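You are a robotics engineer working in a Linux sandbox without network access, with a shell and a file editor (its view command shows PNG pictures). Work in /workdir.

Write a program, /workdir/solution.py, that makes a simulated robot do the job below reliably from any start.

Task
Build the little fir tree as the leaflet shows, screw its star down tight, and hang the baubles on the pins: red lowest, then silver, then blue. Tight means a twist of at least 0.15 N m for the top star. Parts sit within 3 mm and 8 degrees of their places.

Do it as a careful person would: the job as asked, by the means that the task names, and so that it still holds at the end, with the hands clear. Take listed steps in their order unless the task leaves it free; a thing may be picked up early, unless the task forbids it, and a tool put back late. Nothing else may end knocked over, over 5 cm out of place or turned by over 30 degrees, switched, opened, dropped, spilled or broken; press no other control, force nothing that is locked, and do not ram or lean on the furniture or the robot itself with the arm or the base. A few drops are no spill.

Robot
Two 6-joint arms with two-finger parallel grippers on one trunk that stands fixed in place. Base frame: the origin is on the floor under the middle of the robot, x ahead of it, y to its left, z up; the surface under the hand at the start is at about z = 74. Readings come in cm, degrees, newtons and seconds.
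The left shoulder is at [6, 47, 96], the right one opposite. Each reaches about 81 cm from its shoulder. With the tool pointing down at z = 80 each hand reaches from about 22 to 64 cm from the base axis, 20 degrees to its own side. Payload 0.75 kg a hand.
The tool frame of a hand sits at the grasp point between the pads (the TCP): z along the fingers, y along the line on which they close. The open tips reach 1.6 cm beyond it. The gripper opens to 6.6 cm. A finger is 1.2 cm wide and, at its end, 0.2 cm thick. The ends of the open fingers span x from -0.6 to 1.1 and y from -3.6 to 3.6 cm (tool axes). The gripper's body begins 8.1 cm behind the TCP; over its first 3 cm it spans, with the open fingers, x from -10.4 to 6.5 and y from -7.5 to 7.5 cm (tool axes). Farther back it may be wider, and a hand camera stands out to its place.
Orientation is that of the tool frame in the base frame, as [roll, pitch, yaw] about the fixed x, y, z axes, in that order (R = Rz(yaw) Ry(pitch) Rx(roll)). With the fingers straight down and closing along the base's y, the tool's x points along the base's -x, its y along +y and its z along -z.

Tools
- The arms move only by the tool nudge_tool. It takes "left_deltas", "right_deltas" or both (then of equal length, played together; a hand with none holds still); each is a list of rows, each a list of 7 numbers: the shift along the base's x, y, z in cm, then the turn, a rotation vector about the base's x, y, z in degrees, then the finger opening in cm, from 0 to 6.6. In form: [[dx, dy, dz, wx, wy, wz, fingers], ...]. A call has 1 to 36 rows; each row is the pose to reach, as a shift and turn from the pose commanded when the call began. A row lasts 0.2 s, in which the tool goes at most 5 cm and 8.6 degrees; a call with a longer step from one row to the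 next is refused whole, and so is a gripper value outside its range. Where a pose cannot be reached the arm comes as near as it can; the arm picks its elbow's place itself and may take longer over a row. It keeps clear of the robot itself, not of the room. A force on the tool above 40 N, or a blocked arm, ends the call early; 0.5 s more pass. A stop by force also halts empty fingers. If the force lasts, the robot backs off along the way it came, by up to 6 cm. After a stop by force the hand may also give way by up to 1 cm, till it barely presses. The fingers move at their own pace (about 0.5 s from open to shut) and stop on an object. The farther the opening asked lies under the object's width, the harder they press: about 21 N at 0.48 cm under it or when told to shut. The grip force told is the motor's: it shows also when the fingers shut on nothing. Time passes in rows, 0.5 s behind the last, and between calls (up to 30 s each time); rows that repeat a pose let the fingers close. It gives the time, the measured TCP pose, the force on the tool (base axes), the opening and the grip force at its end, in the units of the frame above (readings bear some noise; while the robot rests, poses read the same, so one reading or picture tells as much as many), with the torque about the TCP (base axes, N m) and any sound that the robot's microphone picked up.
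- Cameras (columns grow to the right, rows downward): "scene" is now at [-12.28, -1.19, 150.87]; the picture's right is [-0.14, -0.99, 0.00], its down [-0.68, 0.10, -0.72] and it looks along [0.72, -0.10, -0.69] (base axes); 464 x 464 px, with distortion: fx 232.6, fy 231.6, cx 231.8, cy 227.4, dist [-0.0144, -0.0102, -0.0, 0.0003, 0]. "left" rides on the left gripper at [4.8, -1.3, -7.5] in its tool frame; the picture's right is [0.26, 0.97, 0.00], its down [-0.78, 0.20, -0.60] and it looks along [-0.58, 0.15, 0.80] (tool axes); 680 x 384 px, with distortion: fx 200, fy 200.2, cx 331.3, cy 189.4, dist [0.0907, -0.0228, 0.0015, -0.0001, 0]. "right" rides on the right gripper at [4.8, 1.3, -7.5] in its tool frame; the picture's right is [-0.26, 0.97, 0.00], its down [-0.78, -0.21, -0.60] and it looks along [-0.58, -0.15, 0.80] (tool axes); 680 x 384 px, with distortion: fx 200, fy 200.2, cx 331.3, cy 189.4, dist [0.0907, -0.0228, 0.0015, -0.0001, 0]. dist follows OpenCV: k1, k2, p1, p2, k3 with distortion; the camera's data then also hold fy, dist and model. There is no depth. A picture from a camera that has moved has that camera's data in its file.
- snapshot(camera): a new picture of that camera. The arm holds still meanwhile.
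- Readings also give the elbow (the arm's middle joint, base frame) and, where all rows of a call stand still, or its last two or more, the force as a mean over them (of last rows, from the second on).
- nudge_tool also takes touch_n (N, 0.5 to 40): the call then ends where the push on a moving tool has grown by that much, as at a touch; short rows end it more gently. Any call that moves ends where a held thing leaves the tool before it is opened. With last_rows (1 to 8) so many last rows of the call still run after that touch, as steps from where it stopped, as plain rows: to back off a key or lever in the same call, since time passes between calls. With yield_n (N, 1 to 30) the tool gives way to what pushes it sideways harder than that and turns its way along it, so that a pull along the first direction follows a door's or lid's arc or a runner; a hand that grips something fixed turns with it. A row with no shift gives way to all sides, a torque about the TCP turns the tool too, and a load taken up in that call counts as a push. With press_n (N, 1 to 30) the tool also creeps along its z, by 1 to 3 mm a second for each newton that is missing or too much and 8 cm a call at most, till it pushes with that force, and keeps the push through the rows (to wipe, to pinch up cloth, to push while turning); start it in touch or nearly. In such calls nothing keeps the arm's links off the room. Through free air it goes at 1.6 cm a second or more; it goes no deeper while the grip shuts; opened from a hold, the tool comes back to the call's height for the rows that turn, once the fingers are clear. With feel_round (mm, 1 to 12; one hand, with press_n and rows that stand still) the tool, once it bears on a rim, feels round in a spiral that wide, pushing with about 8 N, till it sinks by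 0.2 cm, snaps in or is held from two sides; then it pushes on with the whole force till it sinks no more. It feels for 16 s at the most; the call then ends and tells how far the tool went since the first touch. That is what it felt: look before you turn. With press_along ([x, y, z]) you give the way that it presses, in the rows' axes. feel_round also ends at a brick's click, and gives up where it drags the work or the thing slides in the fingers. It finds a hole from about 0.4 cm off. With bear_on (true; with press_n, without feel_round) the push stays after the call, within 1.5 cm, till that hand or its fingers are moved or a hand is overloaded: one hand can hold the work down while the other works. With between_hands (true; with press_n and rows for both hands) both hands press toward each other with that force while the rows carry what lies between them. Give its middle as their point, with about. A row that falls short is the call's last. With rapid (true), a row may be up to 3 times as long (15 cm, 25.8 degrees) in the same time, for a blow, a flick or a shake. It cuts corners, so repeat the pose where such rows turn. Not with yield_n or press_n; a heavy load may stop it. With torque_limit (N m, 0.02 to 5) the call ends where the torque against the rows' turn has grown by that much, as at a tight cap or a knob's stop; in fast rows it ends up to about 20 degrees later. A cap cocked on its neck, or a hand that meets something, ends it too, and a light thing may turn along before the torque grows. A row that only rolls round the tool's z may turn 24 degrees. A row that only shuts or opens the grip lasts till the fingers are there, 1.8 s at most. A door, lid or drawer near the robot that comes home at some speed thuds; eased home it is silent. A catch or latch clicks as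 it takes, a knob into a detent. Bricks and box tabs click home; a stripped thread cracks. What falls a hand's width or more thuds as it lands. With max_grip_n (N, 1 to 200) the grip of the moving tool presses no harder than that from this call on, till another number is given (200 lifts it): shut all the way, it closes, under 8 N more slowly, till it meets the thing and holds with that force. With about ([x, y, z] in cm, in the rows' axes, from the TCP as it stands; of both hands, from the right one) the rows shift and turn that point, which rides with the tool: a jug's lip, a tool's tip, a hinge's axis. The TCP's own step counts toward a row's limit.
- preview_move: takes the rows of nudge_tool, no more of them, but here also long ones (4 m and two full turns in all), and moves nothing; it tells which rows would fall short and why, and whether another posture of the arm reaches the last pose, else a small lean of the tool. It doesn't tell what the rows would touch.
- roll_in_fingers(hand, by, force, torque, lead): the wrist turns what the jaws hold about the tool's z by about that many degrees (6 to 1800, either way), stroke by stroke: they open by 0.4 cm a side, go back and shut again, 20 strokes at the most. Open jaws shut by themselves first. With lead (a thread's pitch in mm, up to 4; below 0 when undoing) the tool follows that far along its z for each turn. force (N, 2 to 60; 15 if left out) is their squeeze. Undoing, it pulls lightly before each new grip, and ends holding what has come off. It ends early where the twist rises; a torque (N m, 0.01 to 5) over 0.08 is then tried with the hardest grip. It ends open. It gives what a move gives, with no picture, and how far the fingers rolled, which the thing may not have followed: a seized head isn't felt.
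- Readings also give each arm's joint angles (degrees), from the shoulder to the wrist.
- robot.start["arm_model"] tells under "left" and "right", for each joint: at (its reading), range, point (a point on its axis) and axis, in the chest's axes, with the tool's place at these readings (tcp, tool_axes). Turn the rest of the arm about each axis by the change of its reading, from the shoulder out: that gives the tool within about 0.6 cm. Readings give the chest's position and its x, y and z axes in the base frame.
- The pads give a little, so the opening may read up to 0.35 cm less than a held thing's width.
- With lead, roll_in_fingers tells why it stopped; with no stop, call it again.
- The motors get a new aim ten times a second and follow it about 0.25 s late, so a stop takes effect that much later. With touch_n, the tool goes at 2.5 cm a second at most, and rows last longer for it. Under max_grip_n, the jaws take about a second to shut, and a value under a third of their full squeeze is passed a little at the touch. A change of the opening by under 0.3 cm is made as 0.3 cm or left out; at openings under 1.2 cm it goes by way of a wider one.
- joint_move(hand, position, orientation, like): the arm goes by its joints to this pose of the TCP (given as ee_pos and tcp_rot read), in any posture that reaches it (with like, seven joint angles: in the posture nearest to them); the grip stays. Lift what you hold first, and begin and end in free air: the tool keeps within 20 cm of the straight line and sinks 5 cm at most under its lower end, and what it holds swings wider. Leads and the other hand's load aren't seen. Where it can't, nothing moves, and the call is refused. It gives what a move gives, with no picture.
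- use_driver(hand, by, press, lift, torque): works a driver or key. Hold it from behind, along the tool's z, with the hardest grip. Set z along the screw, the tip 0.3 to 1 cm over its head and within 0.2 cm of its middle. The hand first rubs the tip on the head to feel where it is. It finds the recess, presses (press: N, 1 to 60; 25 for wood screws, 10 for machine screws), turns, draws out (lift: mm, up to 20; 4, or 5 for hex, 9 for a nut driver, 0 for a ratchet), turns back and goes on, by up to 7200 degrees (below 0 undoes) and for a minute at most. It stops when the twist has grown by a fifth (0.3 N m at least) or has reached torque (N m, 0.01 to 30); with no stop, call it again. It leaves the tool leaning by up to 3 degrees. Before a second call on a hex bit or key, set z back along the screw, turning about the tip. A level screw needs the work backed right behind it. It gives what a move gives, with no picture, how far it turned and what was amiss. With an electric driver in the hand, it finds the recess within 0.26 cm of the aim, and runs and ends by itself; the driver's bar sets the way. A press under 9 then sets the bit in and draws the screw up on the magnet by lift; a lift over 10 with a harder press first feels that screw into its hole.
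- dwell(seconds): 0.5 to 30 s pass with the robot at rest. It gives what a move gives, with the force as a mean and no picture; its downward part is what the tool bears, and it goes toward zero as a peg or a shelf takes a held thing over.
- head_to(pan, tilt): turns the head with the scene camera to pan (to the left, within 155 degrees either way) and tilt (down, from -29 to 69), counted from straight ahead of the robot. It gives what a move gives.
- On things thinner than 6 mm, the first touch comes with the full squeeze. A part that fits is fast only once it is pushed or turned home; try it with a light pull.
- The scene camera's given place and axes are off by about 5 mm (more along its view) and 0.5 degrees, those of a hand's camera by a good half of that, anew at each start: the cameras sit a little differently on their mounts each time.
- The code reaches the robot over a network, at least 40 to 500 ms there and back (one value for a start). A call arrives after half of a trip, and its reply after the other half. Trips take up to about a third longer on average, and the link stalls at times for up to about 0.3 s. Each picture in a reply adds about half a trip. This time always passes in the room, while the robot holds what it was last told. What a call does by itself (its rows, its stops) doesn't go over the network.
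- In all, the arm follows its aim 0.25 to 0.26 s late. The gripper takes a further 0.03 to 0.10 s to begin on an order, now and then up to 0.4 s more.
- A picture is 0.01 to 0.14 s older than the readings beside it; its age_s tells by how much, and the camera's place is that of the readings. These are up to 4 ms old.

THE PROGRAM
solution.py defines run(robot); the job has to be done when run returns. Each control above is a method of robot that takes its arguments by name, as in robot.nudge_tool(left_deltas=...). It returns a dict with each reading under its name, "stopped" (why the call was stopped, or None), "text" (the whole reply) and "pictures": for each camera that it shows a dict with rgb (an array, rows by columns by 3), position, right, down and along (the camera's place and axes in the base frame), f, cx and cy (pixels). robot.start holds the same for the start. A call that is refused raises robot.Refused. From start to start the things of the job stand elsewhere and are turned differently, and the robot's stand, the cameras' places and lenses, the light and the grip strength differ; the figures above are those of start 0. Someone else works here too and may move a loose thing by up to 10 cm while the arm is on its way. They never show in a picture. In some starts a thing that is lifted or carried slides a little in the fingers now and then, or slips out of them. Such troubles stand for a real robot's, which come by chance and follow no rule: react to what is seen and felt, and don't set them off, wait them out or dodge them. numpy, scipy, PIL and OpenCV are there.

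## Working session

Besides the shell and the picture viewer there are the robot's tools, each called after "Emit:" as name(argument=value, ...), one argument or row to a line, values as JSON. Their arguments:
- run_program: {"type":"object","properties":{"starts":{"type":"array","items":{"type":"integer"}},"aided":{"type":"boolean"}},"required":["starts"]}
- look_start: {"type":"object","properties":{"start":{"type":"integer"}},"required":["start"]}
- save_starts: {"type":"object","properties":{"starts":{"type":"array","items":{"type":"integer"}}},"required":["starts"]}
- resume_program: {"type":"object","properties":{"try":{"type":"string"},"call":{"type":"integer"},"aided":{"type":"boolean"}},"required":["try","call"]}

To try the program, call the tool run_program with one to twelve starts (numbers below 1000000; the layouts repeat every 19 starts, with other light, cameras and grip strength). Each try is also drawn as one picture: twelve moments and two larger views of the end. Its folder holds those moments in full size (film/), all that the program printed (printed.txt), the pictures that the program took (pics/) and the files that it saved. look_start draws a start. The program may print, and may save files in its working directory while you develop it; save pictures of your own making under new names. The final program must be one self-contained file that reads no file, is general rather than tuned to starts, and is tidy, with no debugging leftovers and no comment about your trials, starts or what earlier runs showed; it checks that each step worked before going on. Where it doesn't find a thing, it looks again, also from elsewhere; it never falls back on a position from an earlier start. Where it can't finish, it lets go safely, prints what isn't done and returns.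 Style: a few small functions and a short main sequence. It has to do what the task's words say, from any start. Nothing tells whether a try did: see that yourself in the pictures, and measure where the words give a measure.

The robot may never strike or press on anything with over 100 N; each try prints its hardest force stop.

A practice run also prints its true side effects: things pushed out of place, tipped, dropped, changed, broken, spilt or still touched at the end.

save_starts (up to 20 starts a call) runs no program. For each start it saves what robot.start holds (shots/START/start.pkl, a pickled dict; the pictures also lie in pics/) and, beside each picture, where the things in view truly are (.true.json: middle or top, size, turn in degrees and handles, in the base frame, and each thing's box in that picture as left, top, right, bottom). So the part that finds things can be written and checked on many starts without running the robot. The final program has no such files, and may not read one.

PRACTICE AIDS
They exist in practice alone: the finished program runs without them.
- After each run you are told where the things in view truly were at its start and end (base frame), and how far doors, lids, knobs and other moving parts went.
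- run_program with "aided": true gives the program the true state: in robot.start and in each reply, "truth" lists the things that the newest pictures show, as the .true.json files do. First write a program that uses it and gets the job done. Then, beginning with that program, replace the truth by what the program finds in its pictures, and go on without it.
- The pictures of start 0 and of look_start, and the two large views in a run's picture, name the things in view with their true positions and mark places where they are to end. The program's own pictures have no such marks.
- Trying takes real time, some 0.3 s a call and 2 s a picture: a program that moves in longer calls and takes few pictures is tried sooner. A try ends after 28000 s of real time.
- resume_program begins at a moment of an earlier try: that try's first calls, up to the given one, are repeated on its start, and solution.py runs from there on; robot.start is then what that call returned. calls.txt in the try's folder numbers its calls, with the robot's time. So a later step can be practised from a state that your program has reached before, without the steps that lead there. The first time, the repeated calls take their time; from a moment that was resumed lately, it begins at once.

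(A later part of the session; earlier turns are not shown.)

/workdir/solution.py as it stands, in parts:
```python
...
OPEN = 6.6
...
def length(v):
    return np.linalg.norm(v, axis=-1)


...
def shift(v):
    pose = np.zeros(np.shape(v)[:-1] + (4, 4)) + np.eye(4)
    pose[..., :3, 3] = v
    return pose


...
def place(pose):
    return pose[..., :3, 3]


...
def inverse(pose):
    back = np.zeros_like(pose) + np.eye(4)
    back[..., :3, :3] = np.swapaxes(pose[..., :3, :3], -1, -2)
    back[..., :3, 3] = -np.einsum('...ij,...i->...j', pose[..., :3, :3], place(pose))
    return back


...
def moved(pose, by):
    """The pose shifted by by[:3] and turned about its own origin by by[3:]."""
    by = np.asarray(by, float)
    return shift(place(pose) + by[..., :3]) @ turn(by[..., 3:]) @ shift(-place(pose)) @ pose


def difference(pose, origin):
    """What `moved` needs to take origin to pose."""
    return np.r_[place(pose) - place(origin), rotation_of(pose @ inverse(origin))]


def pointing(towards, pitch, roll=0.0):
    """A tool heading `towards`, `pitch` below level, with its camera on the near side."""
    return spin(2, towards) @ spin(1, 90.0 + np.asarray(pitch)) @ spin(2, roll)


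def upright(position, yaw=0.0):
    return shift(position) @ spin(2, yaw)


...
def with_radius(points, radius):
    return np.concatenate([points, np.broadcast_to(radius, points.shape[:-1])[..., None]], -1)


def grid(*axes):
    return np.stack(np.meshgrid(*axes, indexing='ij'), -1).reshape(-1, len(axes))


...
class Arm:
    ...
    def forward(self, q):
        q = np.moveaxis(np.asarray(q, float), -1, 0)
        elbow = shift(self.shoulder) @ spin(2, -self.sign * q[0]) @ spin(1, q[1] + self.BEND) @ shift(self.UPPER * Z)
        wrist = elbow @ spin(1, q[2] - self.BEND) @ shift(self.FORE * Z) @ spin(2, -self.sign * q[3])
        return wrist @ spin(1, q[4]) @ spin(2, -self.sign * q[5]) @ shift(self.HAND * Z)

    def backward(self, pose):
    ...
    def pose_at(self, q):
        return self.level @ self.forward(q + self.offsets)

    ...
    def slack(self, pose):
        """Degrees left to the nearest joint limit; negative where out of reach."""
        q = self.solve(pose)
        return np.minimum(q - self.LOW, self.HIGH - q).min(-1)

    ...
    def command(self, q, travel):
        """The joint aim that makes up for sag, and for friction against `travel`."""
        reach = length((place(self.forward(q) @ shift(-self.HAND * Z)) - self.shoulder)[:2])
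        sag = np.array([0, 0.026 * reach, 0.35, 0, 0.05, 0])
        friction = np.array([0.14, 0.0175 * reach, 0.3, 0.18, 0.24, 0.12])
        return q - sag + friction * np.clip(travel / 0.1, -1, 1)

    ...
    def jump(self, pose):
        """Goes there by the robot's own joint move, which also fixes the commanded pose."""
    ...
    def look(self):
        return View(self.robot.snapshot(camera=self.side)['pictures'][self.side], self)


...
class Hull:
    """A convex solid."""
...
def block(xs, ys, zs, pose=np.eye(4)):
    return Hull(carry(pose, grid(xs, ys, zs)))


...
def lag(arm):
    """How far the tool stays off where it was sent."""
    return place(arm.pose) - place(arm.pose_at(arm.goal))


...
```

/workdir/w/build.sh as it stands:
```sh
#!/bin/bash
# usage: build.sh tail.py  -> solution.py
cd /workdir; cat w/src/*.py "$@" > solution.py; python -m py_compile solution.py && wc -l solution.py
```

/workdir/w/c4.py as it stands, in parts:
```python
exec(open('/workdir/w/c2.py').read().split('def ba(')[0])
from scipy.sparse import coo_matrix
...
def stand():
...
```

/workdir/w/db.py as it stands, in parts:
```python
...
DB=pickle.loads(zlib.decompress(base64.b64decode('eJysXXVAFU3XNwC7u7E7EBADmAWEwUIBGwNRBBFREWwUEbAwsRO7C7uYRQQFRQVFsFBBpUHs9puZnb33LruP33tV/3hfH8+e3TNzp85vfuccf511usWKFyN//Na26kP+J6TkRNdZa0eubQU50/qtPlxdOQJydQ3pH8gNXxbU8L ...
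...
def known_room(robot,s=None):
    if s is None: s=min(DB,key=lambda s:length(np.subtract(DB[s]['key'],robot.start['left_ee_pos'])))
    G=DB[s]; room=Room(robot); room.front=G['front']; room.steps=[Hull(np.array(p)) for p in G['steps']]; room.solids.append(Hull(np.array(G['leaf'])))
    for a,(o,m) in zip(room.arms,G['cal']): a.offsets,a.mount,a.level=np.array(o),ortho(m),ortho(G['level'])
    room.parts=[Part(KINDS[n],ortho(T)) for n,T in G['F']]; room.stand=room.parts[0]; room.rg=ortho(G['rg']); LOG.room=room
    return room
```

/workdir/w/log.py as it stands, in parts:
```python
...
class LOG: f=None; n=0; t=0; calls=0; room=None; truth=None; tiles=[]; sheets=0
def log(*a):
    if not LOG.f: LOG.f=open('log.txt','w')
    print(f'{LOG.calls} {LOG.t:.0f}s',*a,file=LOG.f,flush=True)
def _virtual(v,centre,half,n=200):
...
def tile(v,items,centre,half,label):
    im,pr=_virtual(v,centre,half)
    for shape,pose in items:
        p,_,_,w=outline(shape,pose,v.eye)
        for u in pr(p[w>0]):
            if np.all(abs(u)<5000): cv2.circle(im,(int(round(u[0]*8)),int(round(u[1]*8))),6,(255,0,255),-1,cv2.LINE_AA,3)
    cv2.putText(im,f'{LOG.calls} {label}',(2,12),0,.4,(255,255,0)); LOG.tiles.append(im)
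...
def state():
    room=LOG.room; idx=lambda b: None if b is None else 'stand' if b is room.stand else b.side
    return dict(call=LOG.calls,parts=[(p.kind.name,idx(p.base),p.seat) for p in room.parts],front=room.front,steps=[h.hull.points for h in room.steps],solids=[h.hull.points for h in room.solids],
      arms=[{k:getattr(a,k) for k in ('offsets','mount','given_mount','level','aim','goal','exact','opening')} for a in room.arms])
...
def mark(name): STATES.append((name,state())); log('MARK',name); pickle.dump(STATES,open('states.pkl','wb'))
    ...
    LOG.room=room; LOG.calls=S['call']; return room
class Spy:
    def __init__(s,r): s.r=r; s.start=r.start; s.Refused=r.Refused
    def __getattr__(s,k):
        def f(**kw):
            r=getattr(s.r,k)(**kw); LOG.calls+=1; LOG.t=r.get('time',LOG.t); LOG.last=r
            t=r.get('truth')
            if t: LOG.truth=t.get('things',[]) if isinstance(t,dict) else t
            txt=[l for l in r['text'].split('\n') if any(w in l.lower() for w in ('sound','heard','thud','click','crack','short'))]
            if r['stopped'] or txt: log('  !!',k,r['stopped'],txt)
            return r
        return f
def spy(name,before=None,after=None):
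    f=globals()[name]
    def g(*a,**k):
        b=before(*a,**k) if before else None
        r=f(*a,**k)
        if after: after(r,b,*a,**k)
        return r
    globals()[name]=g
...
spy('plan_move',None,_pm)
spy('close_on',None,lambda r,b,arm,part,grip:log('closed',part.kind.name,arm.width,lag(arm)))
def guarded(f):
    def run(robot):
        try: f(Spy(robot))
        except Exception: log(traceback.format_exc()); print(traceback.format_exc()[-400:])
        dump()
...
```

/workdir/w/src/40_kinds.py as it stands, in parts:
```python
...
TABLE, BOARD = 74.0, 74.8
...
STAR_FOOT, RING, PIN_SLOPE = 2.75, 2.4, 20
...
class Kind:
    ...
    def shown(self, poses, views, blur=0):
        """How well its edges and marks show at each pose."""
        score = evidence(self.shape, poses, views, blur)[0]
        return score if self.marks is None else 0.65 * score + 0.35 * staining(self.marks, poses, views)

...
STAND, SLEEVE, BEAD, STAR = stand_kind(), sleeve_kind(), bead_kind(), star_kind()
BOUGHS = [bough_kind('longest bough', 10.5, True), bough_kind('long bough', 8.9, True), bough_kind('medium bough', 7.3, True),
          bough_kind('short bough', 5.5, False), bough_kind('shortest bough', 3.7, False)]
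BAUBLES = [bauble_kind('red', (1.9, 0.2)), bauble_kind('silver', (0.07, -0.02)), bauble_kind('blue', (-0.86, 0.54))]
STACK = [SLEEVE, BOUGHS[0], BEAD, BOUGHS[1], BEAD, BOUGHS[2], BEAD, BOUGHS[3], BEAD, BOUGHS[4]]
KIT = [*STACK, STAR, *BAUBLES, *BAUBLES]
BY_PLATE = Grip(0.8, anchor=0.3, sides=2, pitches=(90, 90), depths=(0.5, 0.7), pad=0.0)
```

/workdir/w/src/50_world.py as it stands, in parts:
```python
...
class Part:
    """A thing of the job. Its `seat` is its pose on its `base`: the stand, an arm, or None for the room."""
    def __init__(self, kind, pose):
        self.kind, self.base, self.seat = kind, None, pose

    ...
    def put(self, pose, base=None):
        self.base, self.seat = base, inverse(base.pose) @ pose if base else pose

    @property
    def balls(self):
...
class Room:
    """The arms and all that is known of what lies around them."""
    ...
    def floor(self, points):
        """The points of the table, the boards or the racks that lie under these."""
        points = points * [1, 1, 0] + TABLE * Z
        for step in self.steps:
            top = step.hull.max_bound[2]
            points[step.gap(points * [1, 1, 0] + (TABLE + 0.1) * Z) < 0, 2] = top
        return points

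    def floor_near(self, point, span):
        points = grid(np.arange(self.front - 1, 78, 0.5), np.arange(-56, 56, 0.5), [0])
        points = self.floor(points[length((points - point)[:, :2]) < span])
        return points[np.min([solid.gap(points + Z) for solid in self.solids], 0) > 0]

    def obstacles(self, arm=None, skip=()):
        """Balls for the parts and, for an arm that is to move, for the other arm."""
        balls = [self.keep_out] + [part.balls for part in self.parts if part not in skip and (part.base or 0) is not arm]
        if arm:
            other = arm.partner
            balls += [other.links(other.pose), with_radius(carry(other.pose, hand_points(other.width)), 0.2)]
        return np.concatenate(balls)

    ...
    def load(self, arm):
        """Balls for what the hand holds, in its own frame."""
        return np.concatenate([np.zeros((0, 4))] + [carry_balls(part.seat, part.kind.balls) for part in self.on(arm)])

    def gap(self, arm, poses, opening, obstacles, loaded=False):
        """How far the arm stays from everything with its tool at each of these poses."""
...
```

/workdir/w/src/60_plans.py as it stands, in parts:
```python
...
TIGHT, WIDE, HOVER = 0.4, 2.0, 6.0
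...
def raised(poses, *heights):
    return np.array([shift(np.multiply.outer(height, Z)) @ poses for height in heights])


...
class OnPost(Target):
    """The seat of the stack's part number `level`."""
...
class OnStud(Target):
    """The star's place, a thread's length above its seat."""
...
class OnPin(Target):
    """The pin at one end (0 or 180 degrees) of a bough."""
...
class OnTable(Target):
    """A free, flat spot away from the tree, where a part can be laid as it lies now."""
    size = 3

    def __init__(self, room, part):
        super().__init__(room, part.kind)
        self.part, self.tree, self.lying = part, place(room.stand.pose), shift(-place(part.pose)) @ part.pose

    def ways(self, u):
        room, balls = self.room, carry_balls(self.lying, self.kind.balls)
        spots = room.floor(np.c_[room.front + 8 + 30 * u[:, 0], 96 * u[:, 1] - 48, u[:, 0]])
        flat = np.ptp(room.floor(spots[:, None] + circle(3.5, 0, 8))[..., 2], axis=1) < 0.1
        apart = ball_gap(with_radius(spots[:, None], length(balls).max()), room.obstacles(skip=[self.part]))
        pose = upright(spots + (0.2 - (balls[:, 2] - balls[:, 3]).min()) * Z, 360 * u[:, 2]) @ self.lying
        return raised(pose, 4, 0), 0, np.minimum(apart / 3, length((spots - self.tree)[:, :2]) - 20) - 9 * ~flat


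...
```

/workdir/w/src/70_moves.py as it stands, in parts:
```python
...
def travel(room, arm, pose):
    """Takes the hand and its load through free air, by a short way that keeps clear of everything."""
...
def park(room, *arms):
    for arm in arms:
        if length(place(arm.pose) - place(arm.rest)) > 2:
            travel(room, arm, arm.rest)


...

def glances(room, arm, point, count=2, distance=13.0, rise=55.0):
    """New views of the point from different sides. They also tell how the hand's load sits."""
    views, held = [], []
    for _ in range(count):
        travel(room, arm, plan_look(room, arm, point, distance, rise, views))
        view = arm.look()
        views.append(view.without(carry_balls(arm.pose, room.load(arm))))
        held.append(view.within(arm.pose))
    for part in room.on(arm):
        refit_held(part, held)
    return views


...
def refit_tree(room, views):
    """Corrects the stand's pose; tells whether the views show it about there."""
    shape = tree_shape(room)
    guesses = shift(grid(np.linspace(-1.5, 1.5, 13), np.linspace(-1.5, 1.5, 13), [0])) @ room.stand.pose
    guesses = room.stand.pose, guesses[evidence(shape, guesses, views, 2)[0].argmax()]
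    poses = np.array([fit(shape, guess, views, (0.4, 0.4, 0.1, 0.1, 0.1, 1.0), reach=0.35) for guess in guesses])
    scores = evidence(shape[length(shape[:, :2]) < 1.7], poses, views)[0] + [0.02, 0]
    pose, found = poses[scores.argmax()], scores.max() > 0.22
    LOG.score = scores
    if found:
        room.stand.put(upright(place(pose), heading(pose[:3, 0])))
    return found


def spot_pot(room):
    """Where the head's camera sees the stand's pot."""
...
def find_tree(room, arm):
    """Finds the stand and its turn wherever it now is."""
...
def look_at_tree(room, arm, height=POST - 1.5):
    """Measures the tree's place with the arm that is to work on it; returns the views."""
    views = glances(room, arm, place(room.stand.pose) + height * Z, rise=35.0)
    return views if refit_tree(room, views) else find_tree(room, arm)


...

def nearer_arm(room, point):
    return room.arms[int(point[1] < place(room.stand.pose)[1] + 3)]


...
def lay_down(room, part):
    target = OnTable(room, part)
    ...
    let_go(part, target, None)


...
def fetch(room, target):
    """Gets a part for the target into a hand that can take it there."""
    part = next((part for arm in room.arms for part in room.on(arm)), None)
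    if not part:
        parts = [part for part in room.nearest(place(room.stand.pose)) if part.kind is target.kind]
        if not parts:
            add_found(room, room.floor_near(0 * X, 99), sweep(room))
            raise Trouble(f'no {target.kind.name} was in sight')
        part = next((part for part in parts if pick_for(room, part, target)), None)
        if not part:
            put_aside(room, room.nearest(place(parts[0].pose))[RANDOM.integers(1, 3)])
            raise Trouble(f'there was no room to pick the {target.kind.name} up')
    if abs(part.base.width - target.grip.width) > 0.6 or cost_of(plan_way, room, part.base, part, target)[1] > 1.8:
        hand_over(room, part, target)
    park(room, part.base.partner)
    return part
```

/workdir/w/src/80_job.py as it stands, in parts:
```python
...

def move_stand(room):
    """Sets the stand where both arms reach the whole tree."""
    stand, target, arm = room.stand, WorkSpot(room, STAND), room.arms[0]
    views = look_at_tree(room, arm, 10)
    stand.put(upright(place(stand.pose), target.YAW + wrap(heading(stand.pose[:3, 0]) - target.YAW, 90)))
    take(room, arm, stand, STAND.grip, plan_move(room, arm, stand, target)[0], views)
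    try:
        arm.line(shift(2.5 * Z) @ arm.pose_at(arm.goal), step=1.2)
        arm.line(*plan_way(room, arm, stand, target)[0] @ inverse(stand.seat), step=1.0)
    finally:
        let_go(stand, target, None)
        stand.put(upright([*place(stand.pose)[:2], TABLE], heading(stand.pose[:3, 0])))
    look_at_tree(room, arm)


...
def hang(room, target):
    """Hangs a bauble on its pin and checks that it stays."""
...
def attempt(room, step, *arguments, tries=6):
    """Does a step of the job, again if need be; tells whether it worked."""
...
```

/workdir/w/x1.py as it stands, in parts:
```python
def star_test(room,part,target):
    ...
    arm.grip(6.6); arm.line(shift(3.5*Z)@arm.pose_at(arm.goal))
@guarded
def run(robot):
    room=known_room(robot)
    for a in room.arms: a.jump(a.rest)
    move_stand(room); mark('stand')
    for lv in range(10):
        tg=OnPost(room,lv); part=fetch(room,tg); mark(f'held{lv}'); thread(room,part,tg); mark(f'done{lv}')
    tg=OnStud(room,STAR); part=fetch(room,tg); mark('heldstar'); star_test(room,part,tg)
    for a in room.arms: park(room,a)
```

```bash
cd /workdir && python - <<'EOF'
def sub(f,a,b):
    f='/workdir/w/'+f; s=open(f).read(); assert s.count(a)==1,(f,a,s.count(a)); open(f,'w').write(s.replace(a,b))
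sub('src/40_kinds.py',"KIT = [*STACK, STAR, *BAUBLES, *BAUBLES]","KIT = [*BOUGHS, STAR, *2 * BAUBLES, *4 * [BEAD], SLEEVE]")
sub('src/50_world.py',"self.kind, self.base, self.seat = kind, None, pose","self.kind, self.base, self.seat, self.lay = kind, None, pose, pose")
sub('src/50_world.py',"        self.base, self.seat = base, inverse(base.pose) @ pose if base else pose\n","        self.base, self.seat = base, inverse(base.pose) @ pose if base else pose\n        self.lay = self.lay if base else pose\n")
sub('src/50_world.py',"""        points = self.floor(points[length((points - point)[:, :2]) < span])""","""        points = self.floor(points[(length((points - point)[:, :2]) < span) & (length((points - place(self.stand.pose))[:, :2]) > 6)])""")
sub('src/60_plans.py',"shift(-place(part.pose)) @ part.pose","shift(-place(part.lay)) @ part.lay")
sub('src/60_plans.py',"where a part can be laid as it lies now","where a part can be laid as it last lay")
sub('src/70_moves.py',"shift(grid(np.linspace(-1.5, 1.5, 13), np.linspace(-1.5, 1.5, 13), [0]))","shift(grid(np.linspace(-3, 3, 25), np.linspace(-3, 3, 25), [0]))")
sub('src/70_moves.py',"""    if not part:
        parts = [""","""    if part and part.kind is not target.kind:
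        lay_down(room, part)
    if not part or not part.base:
        parts = [""")
sub('src/70_moves.py',"def nearer_arm(",'''def sweep(room):
    """Views of the whole table, each arm on its own side."""
    views = []
    for arm in room.arms:
        park(room, arm.partner)
        for x, y, z, towards, pitch in SWEEP:
            poses = shift([x, y * arm.sign, z] + np.outer(range(12), [-0.5, 1.5 * arm.sign, 0.3])) @ pointing(towards * arm.sign, pitch)
            free = (room.gap(arm, poses, OPEN, room.obstacles(arm)) > WIDE) & (arm.slack(poses) > -3)
            if free.any():
                travel(room, arm, poses[free.argmax()])
                views.append(arm.look())
    return views


def nearer_arm(''')
sub('src/70_moves.py',"def glances(",'''SWEEP = [(57, 33, 88, 40, 110), (55, 26, 88, 85, 120), (25, 21, 88, 45, 120), (36, 20, 89, 30, 115), (37, 42, 88, 35, 120),
         (25, 49, 94, -5, 70), (30, 22, 91, -35, 90), (54, 23, 89, -70, 95), (57, 26, 88, -100, 110), (59, 25, 90, -130, 120),
         (41, 20, 90, -145, 70), (57, 46, 88, -105, 100), (46, 49, 90, -95, 85), (28, 39, 87, -90, 120)]


def glances(''')
sub('src/80_job.py',"def move_stand(",'''def survey(room):
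    """Calibrates the arms and finds the furniture and the parts."""
    for arm in room.arms:
        arm.jump(arm.rest)
    room.stand = Part(STAND, upright(spot_pot(room)))
    room.parts = [room.stand]
    room.solids[2:] = [block([0, 120], [-90, 90], [0, TABLE + 6]), Hull(np.r_[grid([57, 99], [-45, 45], [TABLE]), grid([73, 99], [-45, 45], [102])])]
    room.keep_out = with_radius(raised(room.stand.pose, 10, 13)[:, :3, 3], 8.0)
    views = sweep(room)
    for arm in room.arms:
        park(room, *room.arms)
        room.stand.put(upright(spot_pot(room)))
        room.keep_out = with_radius(raised(room.stand.pose, 9, 12, 15, 18)[:, :3, 3], 3.0)
        views += glances(room, arm, place(room.stand.pose) + 12 * Z, 4, 19.0, 42.0)
    park(room, *room.arms)
    calibrate(room.arms, views)
    room.solids[2:], room.keep_out = [], np.zeros((0, 4))
    map_furniture(room, views)
    refit_tree(room, views[-8:])
    add_found(room, room.floor_near(0 * X, 99), views)
    LOG.views = views


def move_stand(''')
sub('src/80_job.py',"    views = look_at_tree(room, arm, 10)\n","    views = find_tree(room, arm)\n")
s=open('/workdir/w/log.py').read()
s=s.replace("spy('close_on',None,lambda r,b,arm,part,grip:log('closed',part.kind.name,arm.width,lag(arm)))",'''def lag(arm): return place(arm.pose) - place(arm.pose_at(arm.goal))
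spy('close_on',None,lambda r,b,arm,part,grip:log('closed',part.kind.name,arm.side,arm.width,lag(arm)))
spy('plan_way',None,lambda r,b,room,arm,part,target:log('way cost %.2f'%r[1]))
spy('spot_pot',None,lambda r,b,room:log('pot',r))
spy('sink',lambda *a:LOG.calls,lambda r,b,part,pose,enough:(LOG.calls-b>1 or not r) and log('  WIGGLES',LOG.calls-b-1,r,pose[2,3]-TABLE-part.kind.rise,lag(part.base)))
def _h(r,b,room,part,target,views): log('height',r,'%.2f'%part.kind.shown(part.pose,views),difference(part.seat,target.seat)); tile(views[-1],[(part.kind.shape,part.pose)],place(part.pose),3,'seat')
spy('height_on_post',None,_h)
def _b(r,b,target,views): log('bough',r,'%.2f'%LOG.score,difference(target.bough.pose,b)); [tile(v,[(target.bough.kind.shape,target.bough.pose)],place(target.root),3,'pin') for v in views]
spy('refit_bough',lambda target,views:target.bough.pose,_b)
def _g(r,b,room,part,target,views): log('hangs',r,'%.2f'%LOG.score,(inverse(target.root)@part.pose@shift(RING*Z))[:3,3]); tile(views[-1],[(part.kind.shape,part.pose)],place(part.pose)+Z,3.5,'hangs')
spy('hangs',None,_g)
spy('add_found',lambda room,*a:len(room.parts),lambda r,b,room,*a:log('found',len(room.parts),[(p.kind.name,place(p.pose).round(1).tolist()) for p in room.parts[b:]] if b>1 else ''))
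spy('hand_over',lambda *a:log('handover'))
def print(*a): log('PRINT',*a)
import builtins''').replace("print(traceback.format_exc()[-400:])","builtins.print(traceback.format_exc()[-400:])")
s=s.replace("return dict(call=LOG.calls,parts=[(p.kind.name,idx(p.base),p.seat) for p in room.parts]","return dict(call=LOG.calls,start={k:room.robot.start[k] if k!='pictures' else {c:{a:b for a,b in p.items() if a!='rgb'} for c,p in room.robot.start[k].items()} for k in ('arm_model','chest position','pictures')},parts=[(p.kind.name,idx(p.base),p.seat) for p in room.parts]")
s=s.replace("class Spy:","KINDS={k.name:k for k in KIT+[STAND]}\nclass Spy:")
open('/workdir/w/log.py','w').write(s)
s=open('/workdir/w/x1.py').read()
s=s[:s.index('@guarded')]+'''@guarded
def run(robot):
    room=LOG.room=Room(robot)
    survey(room); mark('survey')
    for a in room.arms:
        p=fit(STAND.shape,room.stand.pose,[v for v in LOG.views[-8:] if v.arm is a],(.5,.5,.5,.1,.1,10),reach=.35); log(a.side,'stand',place(p),a.offsets)
    if not attempt(room,move_stand): return
    mark('stand')
    for lv in range(10):
        if not attempt(room,thread,OnPost(room,lv)): return
        mark(f'done{lv}')
    tg=OnStud(room,STAR)
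    if attempt(room,fetch,tg):
        part=fetch(room,tg); mark('heldstar'); star_test(room,part,tg); part.put(part.pose,room.stand)
    mark('star')
    for kind,b in zip(BAUBLES,BOUGHS):
        bough=next(p for p in room.parts if p.kind is b)
        for end in (0,180):
            attempt(room,hang,OnPin(room,kind,bough,end),tries=3); mark(f'hung {kind.name}{end}')
    park(room,*room.arms)
'''
open('/workdir/w/x2.py','w').write(s)
EOF
cat > w/sim.py <<'EOF'
"kinematic dry run of solution.py (no pictures): catches coding errors"
import sys,pickle,os; os.chdir('/tmp'); exec(compile(open('/workdir/solution.py').read(),'solution.py','exec')); exec(open('/workdir/w/db.py').read())
s=int(sys.argv[1]); ST=pickle.load(open(f'/workdir/shots/{s}/start.pkl','rb'))
class Rob:
    Refused=type('Refused',(Exception,),{})
    def __init__(s): s.start=ST; s.r=dict(ST); s.r['stopped']=None; s.r['text']=''; s.T={}; s.t=0
    def pose(s,side):
        if side not in s.T: T=shift(ST[side+'_ee_pos']); T[:3,:3]=Rotation.from_euler('xyz',ST[side+'_tcp_rot'],degrees=True).as_matrix(); s.T[side]=T
        return s.T[side]
    def set(s,side,T):
        s.T[side]=T; a=LOG.room.arms[side=='right']; q=a.backward(T); T=a.forward(2*q-a.command(q,np.zeros(6)))
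        s.r[side+'_ee_pos']=place(T).tolist(); s.r[side+'_tcp_rot']=Rotation.from_matrix(T[:3,:3]).as_euler('xyz',degrees=True).tolist(); s.r['time']=s.t; return dict(s.r)
    def joint_move(s,hand,position,orientation,like):
        T=shift(position); T[:3,:3]=Rotation.from_euler('xyz',orientation,degrees=True).as_matrix(); s.t+=1.5; return s.set(hand,T)
    def nudge_tool(s,left_deltas=None,right_deltas=None,**k):
        side='left' if left_deltas else 'right'; rows=left_deltas or right_deltas; s.t+=.2*len(rows)+.8; s.r[side+'_grip_width']=rows[-1][6] or s.r[side+'_grip_width']-(1.3 if s.r[side+'_grip_width']!=getattr(s,'w'+side,0) else 0)
        if not rows[-1][6]: setattr(s,'w'+side,s.r[side+'_grip_width'])
        return s.set(side,moved(s.pose(side),rows[-1][:6]))
    def snapshot(s,camera):
        if camera=='scene': return ST
        a=LOG.room.arms[camera=='right']; p=dict(ST['pictures'][camera]); T=a.reading@a.given_mount; s.t+=.4
        p.update(position=place(T),right=T[:3,0],down=T[:3,1],along=T[:3,2]); return dict(s.r,pictures={camera:p})
fit=lambda shape,pose,*a,**k:pose
settle=lambda kind,poses,*a:poses[0]
merit=lambda *a:.7
calibrate=lambda *a:0
def map_furniture(room,views):
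    k=known_room(room.robot,s); LOG.room=room; room.steps,room.solids,room.front=k.steps,k.solids,k.front; room.known=k.parts[1:]
def add_found(room,*a): room.parts[1:]=room.known
_ev=evidence
evidence=lambda shape,poses,views,blur=0:(_ev(shape,poses,views,blur)[0]*0+.7,1)
refit_tree=lambda *a:True
refit_held=lambda *a:True
staining=lambda sp,poses,v:.7
run(Rob())
EOF
w/build.sh w/log.py w/x2.py && export OMP_NUM_THREADS=1 OPENBLAS_NUM_THREADS=1 && (time timeout 550 python w/sim.py 0) 2>&1 | tail -20; grep -v "^.* \(way\|refit\|closed\|height\|  \)" /tmp/log.txt | cut -c1-150 | tail -70
```

```text
1845 solution.py
  File "solution.py", line 1829, in run
  File "solution.py", line 1563, in survey
  File "solution.py", line 1762, in g
  File "solution.py", line 1779, in <lambda>
  File "solution.py", line 1715, in log
TypeError: print() got an unexpected keyword argument 'file'

During handling of the above exception, another exception occurred:

Traceback (most recent call last):
  File "/workdir/w/sim.py", line 35, in <module>
    run(Rob())
    ~~~^^^^^^^
  File "solution.py", line 1794, in run
  File "solution.py", line 1715, in log
TypeError: print() got an unexpected keyword argument 'file'

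real	0m0.449s
user	0m0.327s
sys	0m0.042s
```

```bash
cd /workdir && sed -i "s/    print(f'{LOG.calls} {LOG.t:.0f}s'/    builtins.print(f'{LOG.calls} {LOG.t:.0f}s'/" w/log.py && w/build.sh w/log.py w/x2.py && export OMP_NUM_THREADS=1 OPENBLAS_NUM_THREADS=1 && (time timeout 550 python w/sim.py 0) 2>&1 | tail -20; grep -v "^.* \(way\|refit\|closed\|height\|  \)" /tmp/log.txt | cut -c1-150 | tail -70
```

```text
1845 solution.py

real	1m9.439s
user	1m5.737s
sys	0m3.388s
3 0s pot [48.  -7.6 74. ]
62 0s pot [48.  -7.6 74. ]
73 0s pot [48.  -7.6 74. ]
82 167s MARK survey
82 167s left stand [48.  -7.6 74. ] [0. 0. 0. 0. 0. 0.]
82 167s right stand [48.  -7.6 74. ] [0. 0. 0. 0. 0. 0.]
83 0s pot [48.  -7.6 74. ]
89 183s plan stand left cost 5.86 pitch 36
102 212s MARK stand
107 224s plan sleeve right cost 0.47 pitch 76
134 275s MARK done0
139 289s plan longest bough left cost 0.83 pitch 52
165 339s MARK done1
170 351s plan bead right cost 1.05 pitch 56
197 403s MARK done2
206 424s plan medium bough left cost 0.60 pitch 90
218 443s PRINT there was no room to pick the long bough up
226 457s plan short bough left cost 0.61 pitch 90
239 483s PRINT there was no room to pick the long bough up
247 497s plan shortest bough left cost 0.60 pitch 90
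259 521s PRINT there was no room to pick the long bough up
267 535s plan short bough left cost 1.29 pitch 89
279 561s PRINT there was no room to pick the long bough up
287 575s PRINT no room to move the shortest bough
295 589s PRINT no room to move the short bough
```

```bash
cd /workdir && export OMP_NUM_THREADS=1 OPENBLAS_NUM_THREADS=1 && (time timeout 550 python w/sim.py 3) 2>&1 | tail -20; grep -v "^.* \(refit\|closed\|height\|  \)" /tmp/log.txt | cut -c1-150 | tail -60
```

```text
real	0m27.503s
user	0m26.029s
sys	0m1.168s
81 161s MARK survey
88 174s plan stand left cost 5.24 pitch 39
94 190s way cost 5.16
101 204s MARK stand
106 217s plan sleeve right cost 0.90 pitch 50
112 226s way cost 0.16
116 233s way cost 0.16
133 270s MARK done0
138 284s plan longest bough left cost 0.98 pitch 59
144 297s way cost 0.25
148 305s way cost 0.25
165 342s MARK done1
170 358s plan bead right cost 0.97 pitch 56
176 366s way cost 0.03
180 374s way cost 0.03
196 405s MARK done2
201 420s plan long bough left cost 0.52 pitch 44
207 429s way cost 0.12
211 437s way cost 0.12
226 467s MARK done3
231 479s plan bead right cost 0.81 pitch 69
237 489s way cost 0.07
241 497s way cost 0.07
256 523s MARK done4
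261 536s plan medium bough left cost 0.64 pitch 84
267 544s way cost 0.12
271 552s way cost 0.12
285 581s MARK done5
290 593s plan bead right cost 0.91 pitch 68
296 603s way cost 0.03
300 610s way cost 0.03
314 639s MARK done6
319 653s plan short bough left cost 0.48 pitch 40
325 663s way cost 0.11
329 672s way cost 0.11
342 695s MARK done7
347 711s plan bead right cost 0.77 pitch 67
354 727s way cost 0.09
358 737s way cost 0.10
367 766s PRINT the bead does not go onto the post
368 767s way cost 0.10
372 773s way cost 0.09
381 803s PRINT the bead does not go onto the post
382 804s way cost 0.09
386 809s way cost 0.09
395 838s PRINT the bead does not go onto the post
396 839s way cost 0.09
400 844s way cost 0.09
409 872s PRINT the bead does not go onto the post
410 873s way cost 0.10
414 878s way cost 0.09
423 907s PRINT the bead does not go onto the post
424 908s way cost 0.09
428 913s way cost 0.09
437 941s PRINT the bead does not go onto the post
```

```bash
cd /workdir && grep -A12 "plan bead right cost 0.77" /tmp/log.txt | cut -c1-200; grep WIGG /tmp/log.txt | head -20
```

```text
347 711s plan bead right cost 0.77 pitch 67
352 725s closed bead right 2.5 [ 0.14  0.03 -0.15]
354 727s way cost 0.09
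358 737s way cost 0.10
366 765s   WIGGLES 4 False 18.6 [-0.09  0.05  0.89]
367 766s PRINT the bead does not go onto the post
368 767s way cost 0.10
372 773s way cost 0.09
380 801s   WIGGLES 4 False 18.6 [-0.09  0.05  0.89]
381 803s PRINT the bead does not go onto the post
382 804s way cost 0.09
386 809s way cost 0.09
394 836s   WIGGLES 4 False 18.6 [-0.09  0.05  0.89]
366 765s   WIGGLES 4 False 18.6 [-0.09  0.05  0.89]
380 801s   WIGGLES 4 False 18.6 [-0.09  0.05  0.89]
394 836s   WIGGLES 4 False 18.6 [-0.09  0.05  0.89]
408 871s   WIGGLES 4 False 18.6 [-0.09  0.05  0.89]
422 905s   WIGGLES 4 False 18.6 [-0.09  0.05  0.89]
436 939s   WIGGLES 4 False 18.6 [-0.09  0.05  0.89]
```

```bash
cd /workdir && sed -i 's/^calibrate=lambda \*a:0/calibrate=lambda *a:0\nArm.command=lambda s,q,t:q/' w/sim.py && export OMP_NUM_THREADS=1 OPENBLAS_NUM_THREADS=1 && (time timeout 550 python w/sim.py 3) 2>&1 | tail -20; grep -v "^.* \(refit\|closed\|height\|  \)" /tmp/log.txt | cut -c1-150 | tail -48
```

```text
real	1m7.426s
user	1m3.239s
sys	0m3.808s
472 988s ('seen foot 12.60', array([0., 0., 0., 0., 0., 0.]))
480 1009s ('seen foot 10.95', array([0., 0., 0., 0., 0., 0.]))
488 1030s ('seen foot 9.30', array([0., 0., 0., 0., 0., 0.]))
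496 1050s ('seen foot 7.65', array([0., 0., 0., 0., 0., 0.]))
504 1071s ('seen foot 6.00', array([0., 0., 0., 0., 0., 0.]))
512 1092s ('seen foot 4.35', array([0., 0., 0., 0., 0., 0.]))
520 1113s ('seen foot 2.70', array([0., 0., 0., 0., 0., 0.]))
528 1134s ('seen foot 1.05', array([0., 0., 0., 0., 0., 0.]))
536 1154s ('seen foot -0.60', array([0., 0., 0., 0., 0., 0.]))
544 1175s ('seen foot -2.25', array([0., 0., 0., 0., 0., 0.]))
552 1196s ('seen foot -3.90', array([0., 0., 0., 0., 0., 0.]))
560 1217s ('seen foot -5.55', array([0., 0., 0., 0., 0., 0.]))
568 1238s ('seen foot -7.20', array([0., 0., 0., 0., 0., 0.]))
574 1251s MARK star
579 1266s plan red bauble right cost 0.56 pitch 52
585 1274s way cost 0.00
589 1282s bough True 0.70 [ 0.  0.  0.  0.  0. -8.]
589 1282s way cost 0.00
600 1308s MARK hung red bauble0
604 1317s plan red bauble right cost 1.48 pitch 88
611 1335s way cost 0.80
616 1353s bough True 0.70 [ 0.  0.  0.  0.  0. -8.]
616 1353s PRINT no room to place the red bauble
617 1355s handover
625 1384s PRINT no free way for the left arm
626 1386s handover
634 1415s PRINT no free way for the left arm
635 1417s MARK hung red bauble180
635 1417s way cost 0.00
653 1458s handover
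672 1499s bough True 0.70 [ 0.  0.  0.  0.  0. -8.]
672 1499s way cost 0.46
683 1527s MARK hung silver bauble0
688 1539s plan silver bauble right cost 0.62 pitch 44
694 1550s way cost 0.00
698 1558s bough True 0.70 [ 0.  0.  0.  0.  0. -8.]
698 1558s way cost 0.03
708 1580s MARK hung silver bauble180
712 1587s plan blue bauble right cost 0.56 pitch 37
718 1598s way cost 0.00
722 1606s bough True 0.70 [ 0.  0.  0.  0.  0. -8.]
722 1606s way cost 0.00
732 1627s MARK hung blue bauble0
736 1634s plan blue bauble right cost 0.92 pitch 74
742 1644s way cost 0.07
746 1657s bough True 0.70 [ 0.  0.  0.  0.  0. -8.]
746 1657s way cost 0.14
756 1679s MARK hung blue bauble180
```

Emit:
run_program(
  starts=[19,20,22,25,26,31,29,37],
)

```text
start 19: the program ran to its end; ended at 863 s after 325 calls; force stops 0; side effects: none; picture: runs/018_start19/film.png
truly, at the start (base frame, cm): tree stand middle [47.2, -7.4, 83.9], turned 31.0 degrees; trunk sleeve middle [62.6, -40.8, 75.5], turned 83.0 degrees; longest bough middle [44.3, 21.5, 76.2], turned -83.0 degrees; spacer bead middle [49.8, -23.8, 75.7], turned 79.0 degrees; long bough middle [57.0, 25.7, 76.0], turned 99.0 degrees; spacer bead middle [58.4, -28.5, 75.7], turned 58.0 degrees; medium bough middle [38.8, 20.9, 76.2], turned -83.0 degrees; spacer bead middle [47.6, -34.5, 75.7], turned -121.0 degrees; short bough middle [49.7, 22.2, 76.1], turned -83.0 degrees; spacer bead middle [53.0, -30.8, 75.7], turned -49.0 degrees; shortest bough middle [33.3, 20.3, 76.1], turned -83.0 degrees; red ring bauble middle [58.2, -48.4, 77.1], turned 153.0 degrees; red ring bauble middle [47.5, -29.3, 75.7], turned -11.0 degrees; silver ring bauble middle [29.8, -40.2, 77.1], turned -146.0 degrees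; silver ring bauble middle [38.2, -23.4, 77.1], turned 7.0 degrees; blue ring bauble middle [36.4, -38.3, 76.3], turned 104.0 degrees
truly, at the end (base frame, cm): tree stand middle [30.7, 0.6, 83.9], turned 51.0 degrees; trunk sleeve middle [30.7, 0.6, 79.3], turned 53.0 degrees; longest bough middle [30.7, 0.6, 81.2], turned -39.0 degrees; spacer bead middle [30.7, 0.5, 82.5], turned 165.0 degrees; long bough middle [57.0, 25.7, 76.0], turned 99.0 degrees; spacer bead middle [58.4, -28.5, 75.7], turned 58.0 degrees; medium bough middle [38.7, 42.5, 74.6], turned -156.0 degrees; spacer bead middle [47.6, -34.5, 75.7], turned -121.0 degrees; short bough middle [39.3, 27.9, 75.9], turned -108.0 degrees; spacer bead middle [53.0, -30.8, 75.7], turned -49.0 degrees; shortest bough middle [48.2, 15.9, 75.9], turned -94.0 degrees; red ring bauble middle [58.2, -48.4, 77.1], turned 153.0 degrees; red ring bauble middle [47.5, -29.3, 75.7], turned -11.0 degrees; silver ring bauble middle [29.8, -40.2, 77.1], turned -146.0 degrees; silver ring bauble middle [38.2, -23.4, 77.1], turned 7.0 degrees; blue ring bauble middle [36.4, -38.3, 76.3], turned 104.0 degrees

start 20: the program ran to its end; ended at 311 s after 131 calls; force stops 0; side effects: none; picture: runs/018_start20/film.png
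truly, at the start (base frame, cm): tree stand middle [43.0, 5.2, 83.9], turned -147.0 degrees; trunk sleeve middle [60.7, -26.6, 75.7], turned -78.0 degrees; longest bough middle [43.1, 34.6, 76.2], turned -92.0 degrees; spacer bead middle [52.1, -30.5, 75.7], turned -116.0 degrees; long bough middle [54.1, 34.2, 76.2], turned -92.0 degrees; spacer bead middle [31.4, -22.2, 75.7], turned -89.0 degrees; medium bough middle [37.6, 34.8, 76.2], turned -92.0 degrees; spacer bead middle [50.1, -38.6, 75.7], turned -147.0 degrees; short bough middle [48.6, 34.4, 76.1], turned -92.0 degrees; spacer bead middle [43.2, -39.3, 75.7], turned 41.0 degrees; shortest bough middle [32.1, 35.0, 76.1], turned -92.0 degrees; red ring bauble middle [52.5, -12.9, 75.0], turned 136.0 degrees; red ring bauble middle [30.1, -31.1, 77.1], turned -16.0 degrees; silver ring bauble middle [36.7, -18.1, 77.1], turned 93.0 degrees; silver ring bauble middle [36.0, -42.7, 77.1], turned 73.0 degrees; blue ring bauble middle [36.3, -36.9, 76.5], turned 152.0 degrees
truly, at the end (base frame, cm): tree stand middle [43.0, 5.2, 83.9], turned -147.0 degrees; trunk sleeve middle [60.7, -26.6, 75.7], turned -78.0 degrees; longest bough middle [43.1, 34.6, 76.2], turned -92.0 degrees; spacer bead middle [52.1, -30.5, 75.7], turned -116.0 degrees; long bough middle [54.1, 34.2, 76.2], turned -92.0 degrees; spacer bead middle [31.4, -22.2, 75.7], turned -89.0 degrees; medium bough middle [37.6, 34.8, 76.2], turned -92.0 degrees; spacer bead middle [50.1, -38.6, 75.7], turned -147.0 degrees; short bough middle [48.6, 34.4, 76.1], turned -92.0 degrees; spacer bead middle [43.2, -39.3, 75.7], turned 41.0 degrees; shortest bough middle [32.1, 35.0, 76.1], turned -92.0 degrees; red ring bauble middle [52.5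, -12.9, 75.0], turned 136.0 degrees; red ring bauble middle [30.1, -31.1, 77.1], turned -16.0 degrees; silver ring bauble middle [36.7, -18.1, 77.1], turned 93.0 degrees; silver ring bauble middle [36.0, -42.7, 77.1], turned 73.0 degrees; blue ring bauble middle [36.3, -36.9, 76.5], turned 152.0 degrees

start 22: the simulator could not run this start; take another

start 25: the program ran to its end; ended at 193 s after 99 calls; force stops 0; side effects: none; picture: runs/018_start25/film.png
truly, at the start (base frame, cm): tree stand middle [49.3, 3.6, 83.9], turned 36.0 degrees; trunk sleeve middle [48.5, -42.4, 76.1], turned -132.0 degrees; longest bough middle [44.0, 34.3, 76.2], turned -89.0 degrees; spacer bead middle [39.6, -48.2, 74.9], turned 121.0 degrees; long bough middle [59.8, 39.7, 75.1], turned -88.0 degrees; spacer bead middle [37.1, -19.1, 75.7], turned -26.0 degrees; medium bough middle [38.5, 34.2, 76.2], turned -89.0 degrees; spacer bead middle [27.5, -15.3, 74.9], turned -130.0 degrees; short bough middle [49.5, 34.3, 76.1], turned -89.0 degrees; spacer bead middle [58.7, -24.9, 75.7], turned 162.0 degrees; shortest bough middle [33.0, 34.1, 76.1], turned -89.0 degrees; red ring bauble middle [36.2, -30.2, 76.1], turned -95.0 degrees; red ring bauble middle [44.2, -29.5, 77.1], turned -90.0 degrees; silver ring bauble middle [26.3, -23.6, 74.9], turned 6.0 degrees; silver ring bauble middle [48.9, -35.6, 77.1], turned -47.0 degrees; blue ring bauble middle [30.4, -30.6, 77.1], turned -135.0 degrees
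truly, at the end (base frame, cm): tree stand middle [42.3, 4.4, 83.9], turned 41.0 degrees; trunk sleeve middle [48.5, -42.4, 76.1], turned -132.0 degrees; longest bough middle [44.0, 34.3, 76.2], turned -89.0 degrees; spacer bead middle [39.6, -48.2, 74.9], turned 121.0 degrees; long bough middle [59.8, 39.7, 75.1], turned -88.0 degrees; spacer bead middle [37.1, -19.1, 75.7], turned -26.0 degrees; medium bough middle [38.5, 34.2, 76.2], turned -89.0 degrees; spacer bead middle [27.5, -15.3, 74.9], turned -130.0 degrees; spacer bead middle [58.7, -24.9, 75.7], turned 162.0 degrees; shortest bough middle [33.0, 34.1, 76.1], turned -89.0 degrees; red ring bauble middle [36.2, -30.2, 76.1], turned -95.0 degrees; red ring bauble middle [44.2, -29.5, 77.1], turned -90.0 degrees; silver ring bauble middle [26.3, -23.6, 74.9], turned 6.0 degrees; silver ring bauble middle [48.9, -35.6, 77.1], turned -47.0 degrees; blue ring bauble middle [30.4, -30.6, 77.1], turned -135.0 degrees; blue ring bauble middle [25.1, -38.8, 74.9], turned -31.0 degrees

start 26: the simulator could not run this start; take another

start 31: the simulator could not run this start; take another

start 29: the simulator could not run this start; take another

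start 37: the program ran to its end; ended at 1192 s after 474 calls; force stops 0; side effects: none; picture: runs/018_start37/film.png
truly, at the start (base frame, cm): tree stand middle [39.3, 5.3, 83.9], turned 156.0 degrees; trunk sleeve middle [56.9, -15.5, 75.5], turned 179.0 degrees; longest bough middle [43.7, 32.3, 76.2], turned -85.0 degrees; spacer bead middle [51.3, -28.4, 75.7], turned 44.0 degrees; long bough middle [57.0, 38.2, 75.9], turned 113.0 degrees; spacer bead middle [34.0, -15.9, 75.2], turned 176.0 degrees; medium bough middle [38.2, 31.8, 76.2], turned -85.0 degrees; spacer bead middle [49.7, -16.4, 75.3], turned -176.0 degrees; short bough middle [49.2, 32.7, 76.1], turned -85.0 degrees; spacer bead middle [60.5, -31.8, 75.2], turned 91.0 degrees; shortest bough middle [32.7, 31.3, 76.1], turned -85.0 degrees; red ring bauble middle [46.3, -32.8, 76.1], turned 85.0 degrees; red ring bauble middle [29.1, -37.0, 77.1], turned -40.0 degrees; silver ring bauble middle [35.7, -41.2, 77.1], turned -40.0 degrees; silver ring bauble middle [39.2, -19.8, 77.1], turned -157.0 degrees; blue ring bauble middle [51.1, -40.8, 77.1], turned -83.0 degrees
truly, at the end (base frame, cm): tree stand middle [35.4, 4.7, 83.9], turned 138.0 degrees; trunk sleeve middle [35.5, 4.7, 79.3], turned 39.0 degrees; longest bough middle [35.4, 4.7, 81.2], turned 139.0 degrees; spacer bead middle [35.4, 4.7, 85.2], turned -38.0 degrees; long bough middle [35.4, 4.7, 84.0], turned -132.0 degrees; spacer bead middle [35.4, 4.7, 82.5], turned -60.0 degrees; medium bough middle [35.4, 4.8, 86.8], turned -41.0 degrees; spacer bead middle [49.7, -16.5, 75.3], turned -175.0 degrees; short bough middle [35.4, 4.7, 89.4], turned -132.0 degrees; spacer bead middle [35.5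, 4.7, 88.0], turned 68.0 degrees; shortest bough middle [32.7, 31.3, 76.1], turned -85.0 degrees; red ring bauble middle [46.6, -10.8, 74.9], turned -73.0 degrees; silver ring bauble middle [35.7, -41.2, 77.1], turned -40.0 degrees; blue ring bauble middle [51.1, -40.8, 77.1], turned -83.0 degrees; blue ring bauble middle [40.7, -43.3, 77.1], turned -163.0 degrees; top star middle [47.2, -31.5, 75.7], turned 17.0 degrees
```

```bash
cd /workdir; ls runs | grep 018; for s in 20 25; do echo == $s; cut -c1-170 runs/018_start$s/log.txt | head -40; done
```

```text
018_start19
018_start20
018_start22
018_start25
018_start26
018_start29
018_start31
018_start37
== 20
3 3s pot [43.2  4.4 74. ]
62 98s pot [43.2  4.4 74. ]
74 134s pot [43.2  4.4 74. ]
84 169s tree True [0.2  0.35] [43.03  5.12 74.03] 0.0 [-0.17  0.72  0.03  0.02]
84 169s found 11 
84 169s MARK survey
84 169s left stand [43.05  5.17 73.98] [ 0.05  0.13  0.01  0.04 -0.51 -2.21]
84 169s right stand [43.01  5.02 74.11] [ 1.5   0.68 -0.6  -4.38 -0.28  2.35]
85 169s pot [43.2  4.4 74. ]
91 185s tree True [0.29 0.32] [43.03  5.16 73.98] 0.0 [-0.17  0.76 -0.02  0.  ]
91 185s tree True [0.58 0.56] [43.05  5.18 74.  ] 35.9 [ 0.03  0.02  0.02 -0.1 ]
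91 185s PRINT no room to move the stand
93 194s pot [43.2  4.4 74. ]
99 210s tree True [0.25 0.55] [43.05  5.19 74.01] -54.1 [-0.15  0.79  0.01 -0.06]
99 210s tree True [0.57 0.55] [43.04  5.19 74.02] -55.7 [-0.01 -0.    0.01 -0.02]
99 210s PRINT no room to move the stand
101 219s pot [43.2  4.4 74. ]
107 236s tree True [0.28 0.63] [43.05  5.21 74.01] -55.6 [-0.15  0.81  0.01  0.03]
107 236s tree True [0.65 0.63] [43.05  5.21 74.03] -55.6 [-0.    0.    0.02  0.04]
107 236s PRINT no room to move the stand
109 246s pot [43.2  4.4 74. ]
115 262s tree True [0.3  0.57] [43.04  5.19 74.01] -55.6 [-0.16  0.79  0.01 -0.03]
115 262s tree True [0.59 0.57] [43.03  5.18 74.02] -58.6 [-0.01 -0.01  0.01  0.04]
115 262s PRINT no room to move the stand
117 270s pot [43.2  4.4 74. ]
123 286s tree True [0.26 0.52] [43.03  5.19 74.  ] -57.1 [-0.17  0.79 -0.   -0.01]
123 286s tree True [0.54 0.52] [43.03  5.19 74.  ] -57.1 [ 0.   -0.   -0.   -0.01]
123 286s PRINT no room to move the stand
125 294s pot [43.2  4.4 74. ]
131 310s tree True [0.29 0.57] [43.05  5.2  74.02] -57.1 [-0.15  0.8   0.02  0.02]
131 310s tree True [0.6  0.58] [43.05  5.19 74.03] -55.6 [ 0.   -0.    0.01 -0.03]
131 310s PRINT no room to move the stand
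== 25
3 3s pot [49.2  3.6 74. ]
62 91s pot [49.2  3.6 74. ]
73 123s pot [49.2  3.6 74. ]
83 156s tree True [0.21 0.31] [49.62  2.92 73.96] 0.0 [ 0.42 -0.68 -0.04  0.02]
83 156s found 15 
83 156s MARK survey
83 156s left stand [49.66  2.96 73.94] [ 1.63  0.25 -0.07 -2.4  -3.3  -4.48]
83 156s right stand [49.6   2.92 73.92] [-0.71  0.03 -0.26 -0.58  1.4   0.7 ]
84 156s pot [49.2  3.6 74. ]
90 171s tree True [0.12 0.31] [49.73  3.02 73.98] 0.0 [ 0.53 -0.58 -0.02  0.  ]
90 171s tree True [0.55 0.53] [49.77  2.99 73.98] 30.1 [ 0.04 -0.03  0.    0.07]
90 171s plan stand left cost 5.16 pitch 35
94 185s closed stand left 0.9 [-0.05  0.14 -0.25]
95 186s way cost 5.08
96 189s   !! nudge_tool None ['left hand out of reach, approached as far as the arm can: row 7 (row 7: joint 4 at its end (1 is at the shoulder); short by 0.4 cm and 1.0 
98 192s PRINT the left arm stopped: out of reach
99 193s PRINT no free way for the left arm
99 193s PRINT no free way for the left arm
99 193s PRINT no free way for the left arm
99 193s PRINT no free way for the left arm
99 193s PRINT no free way for the left arm
```

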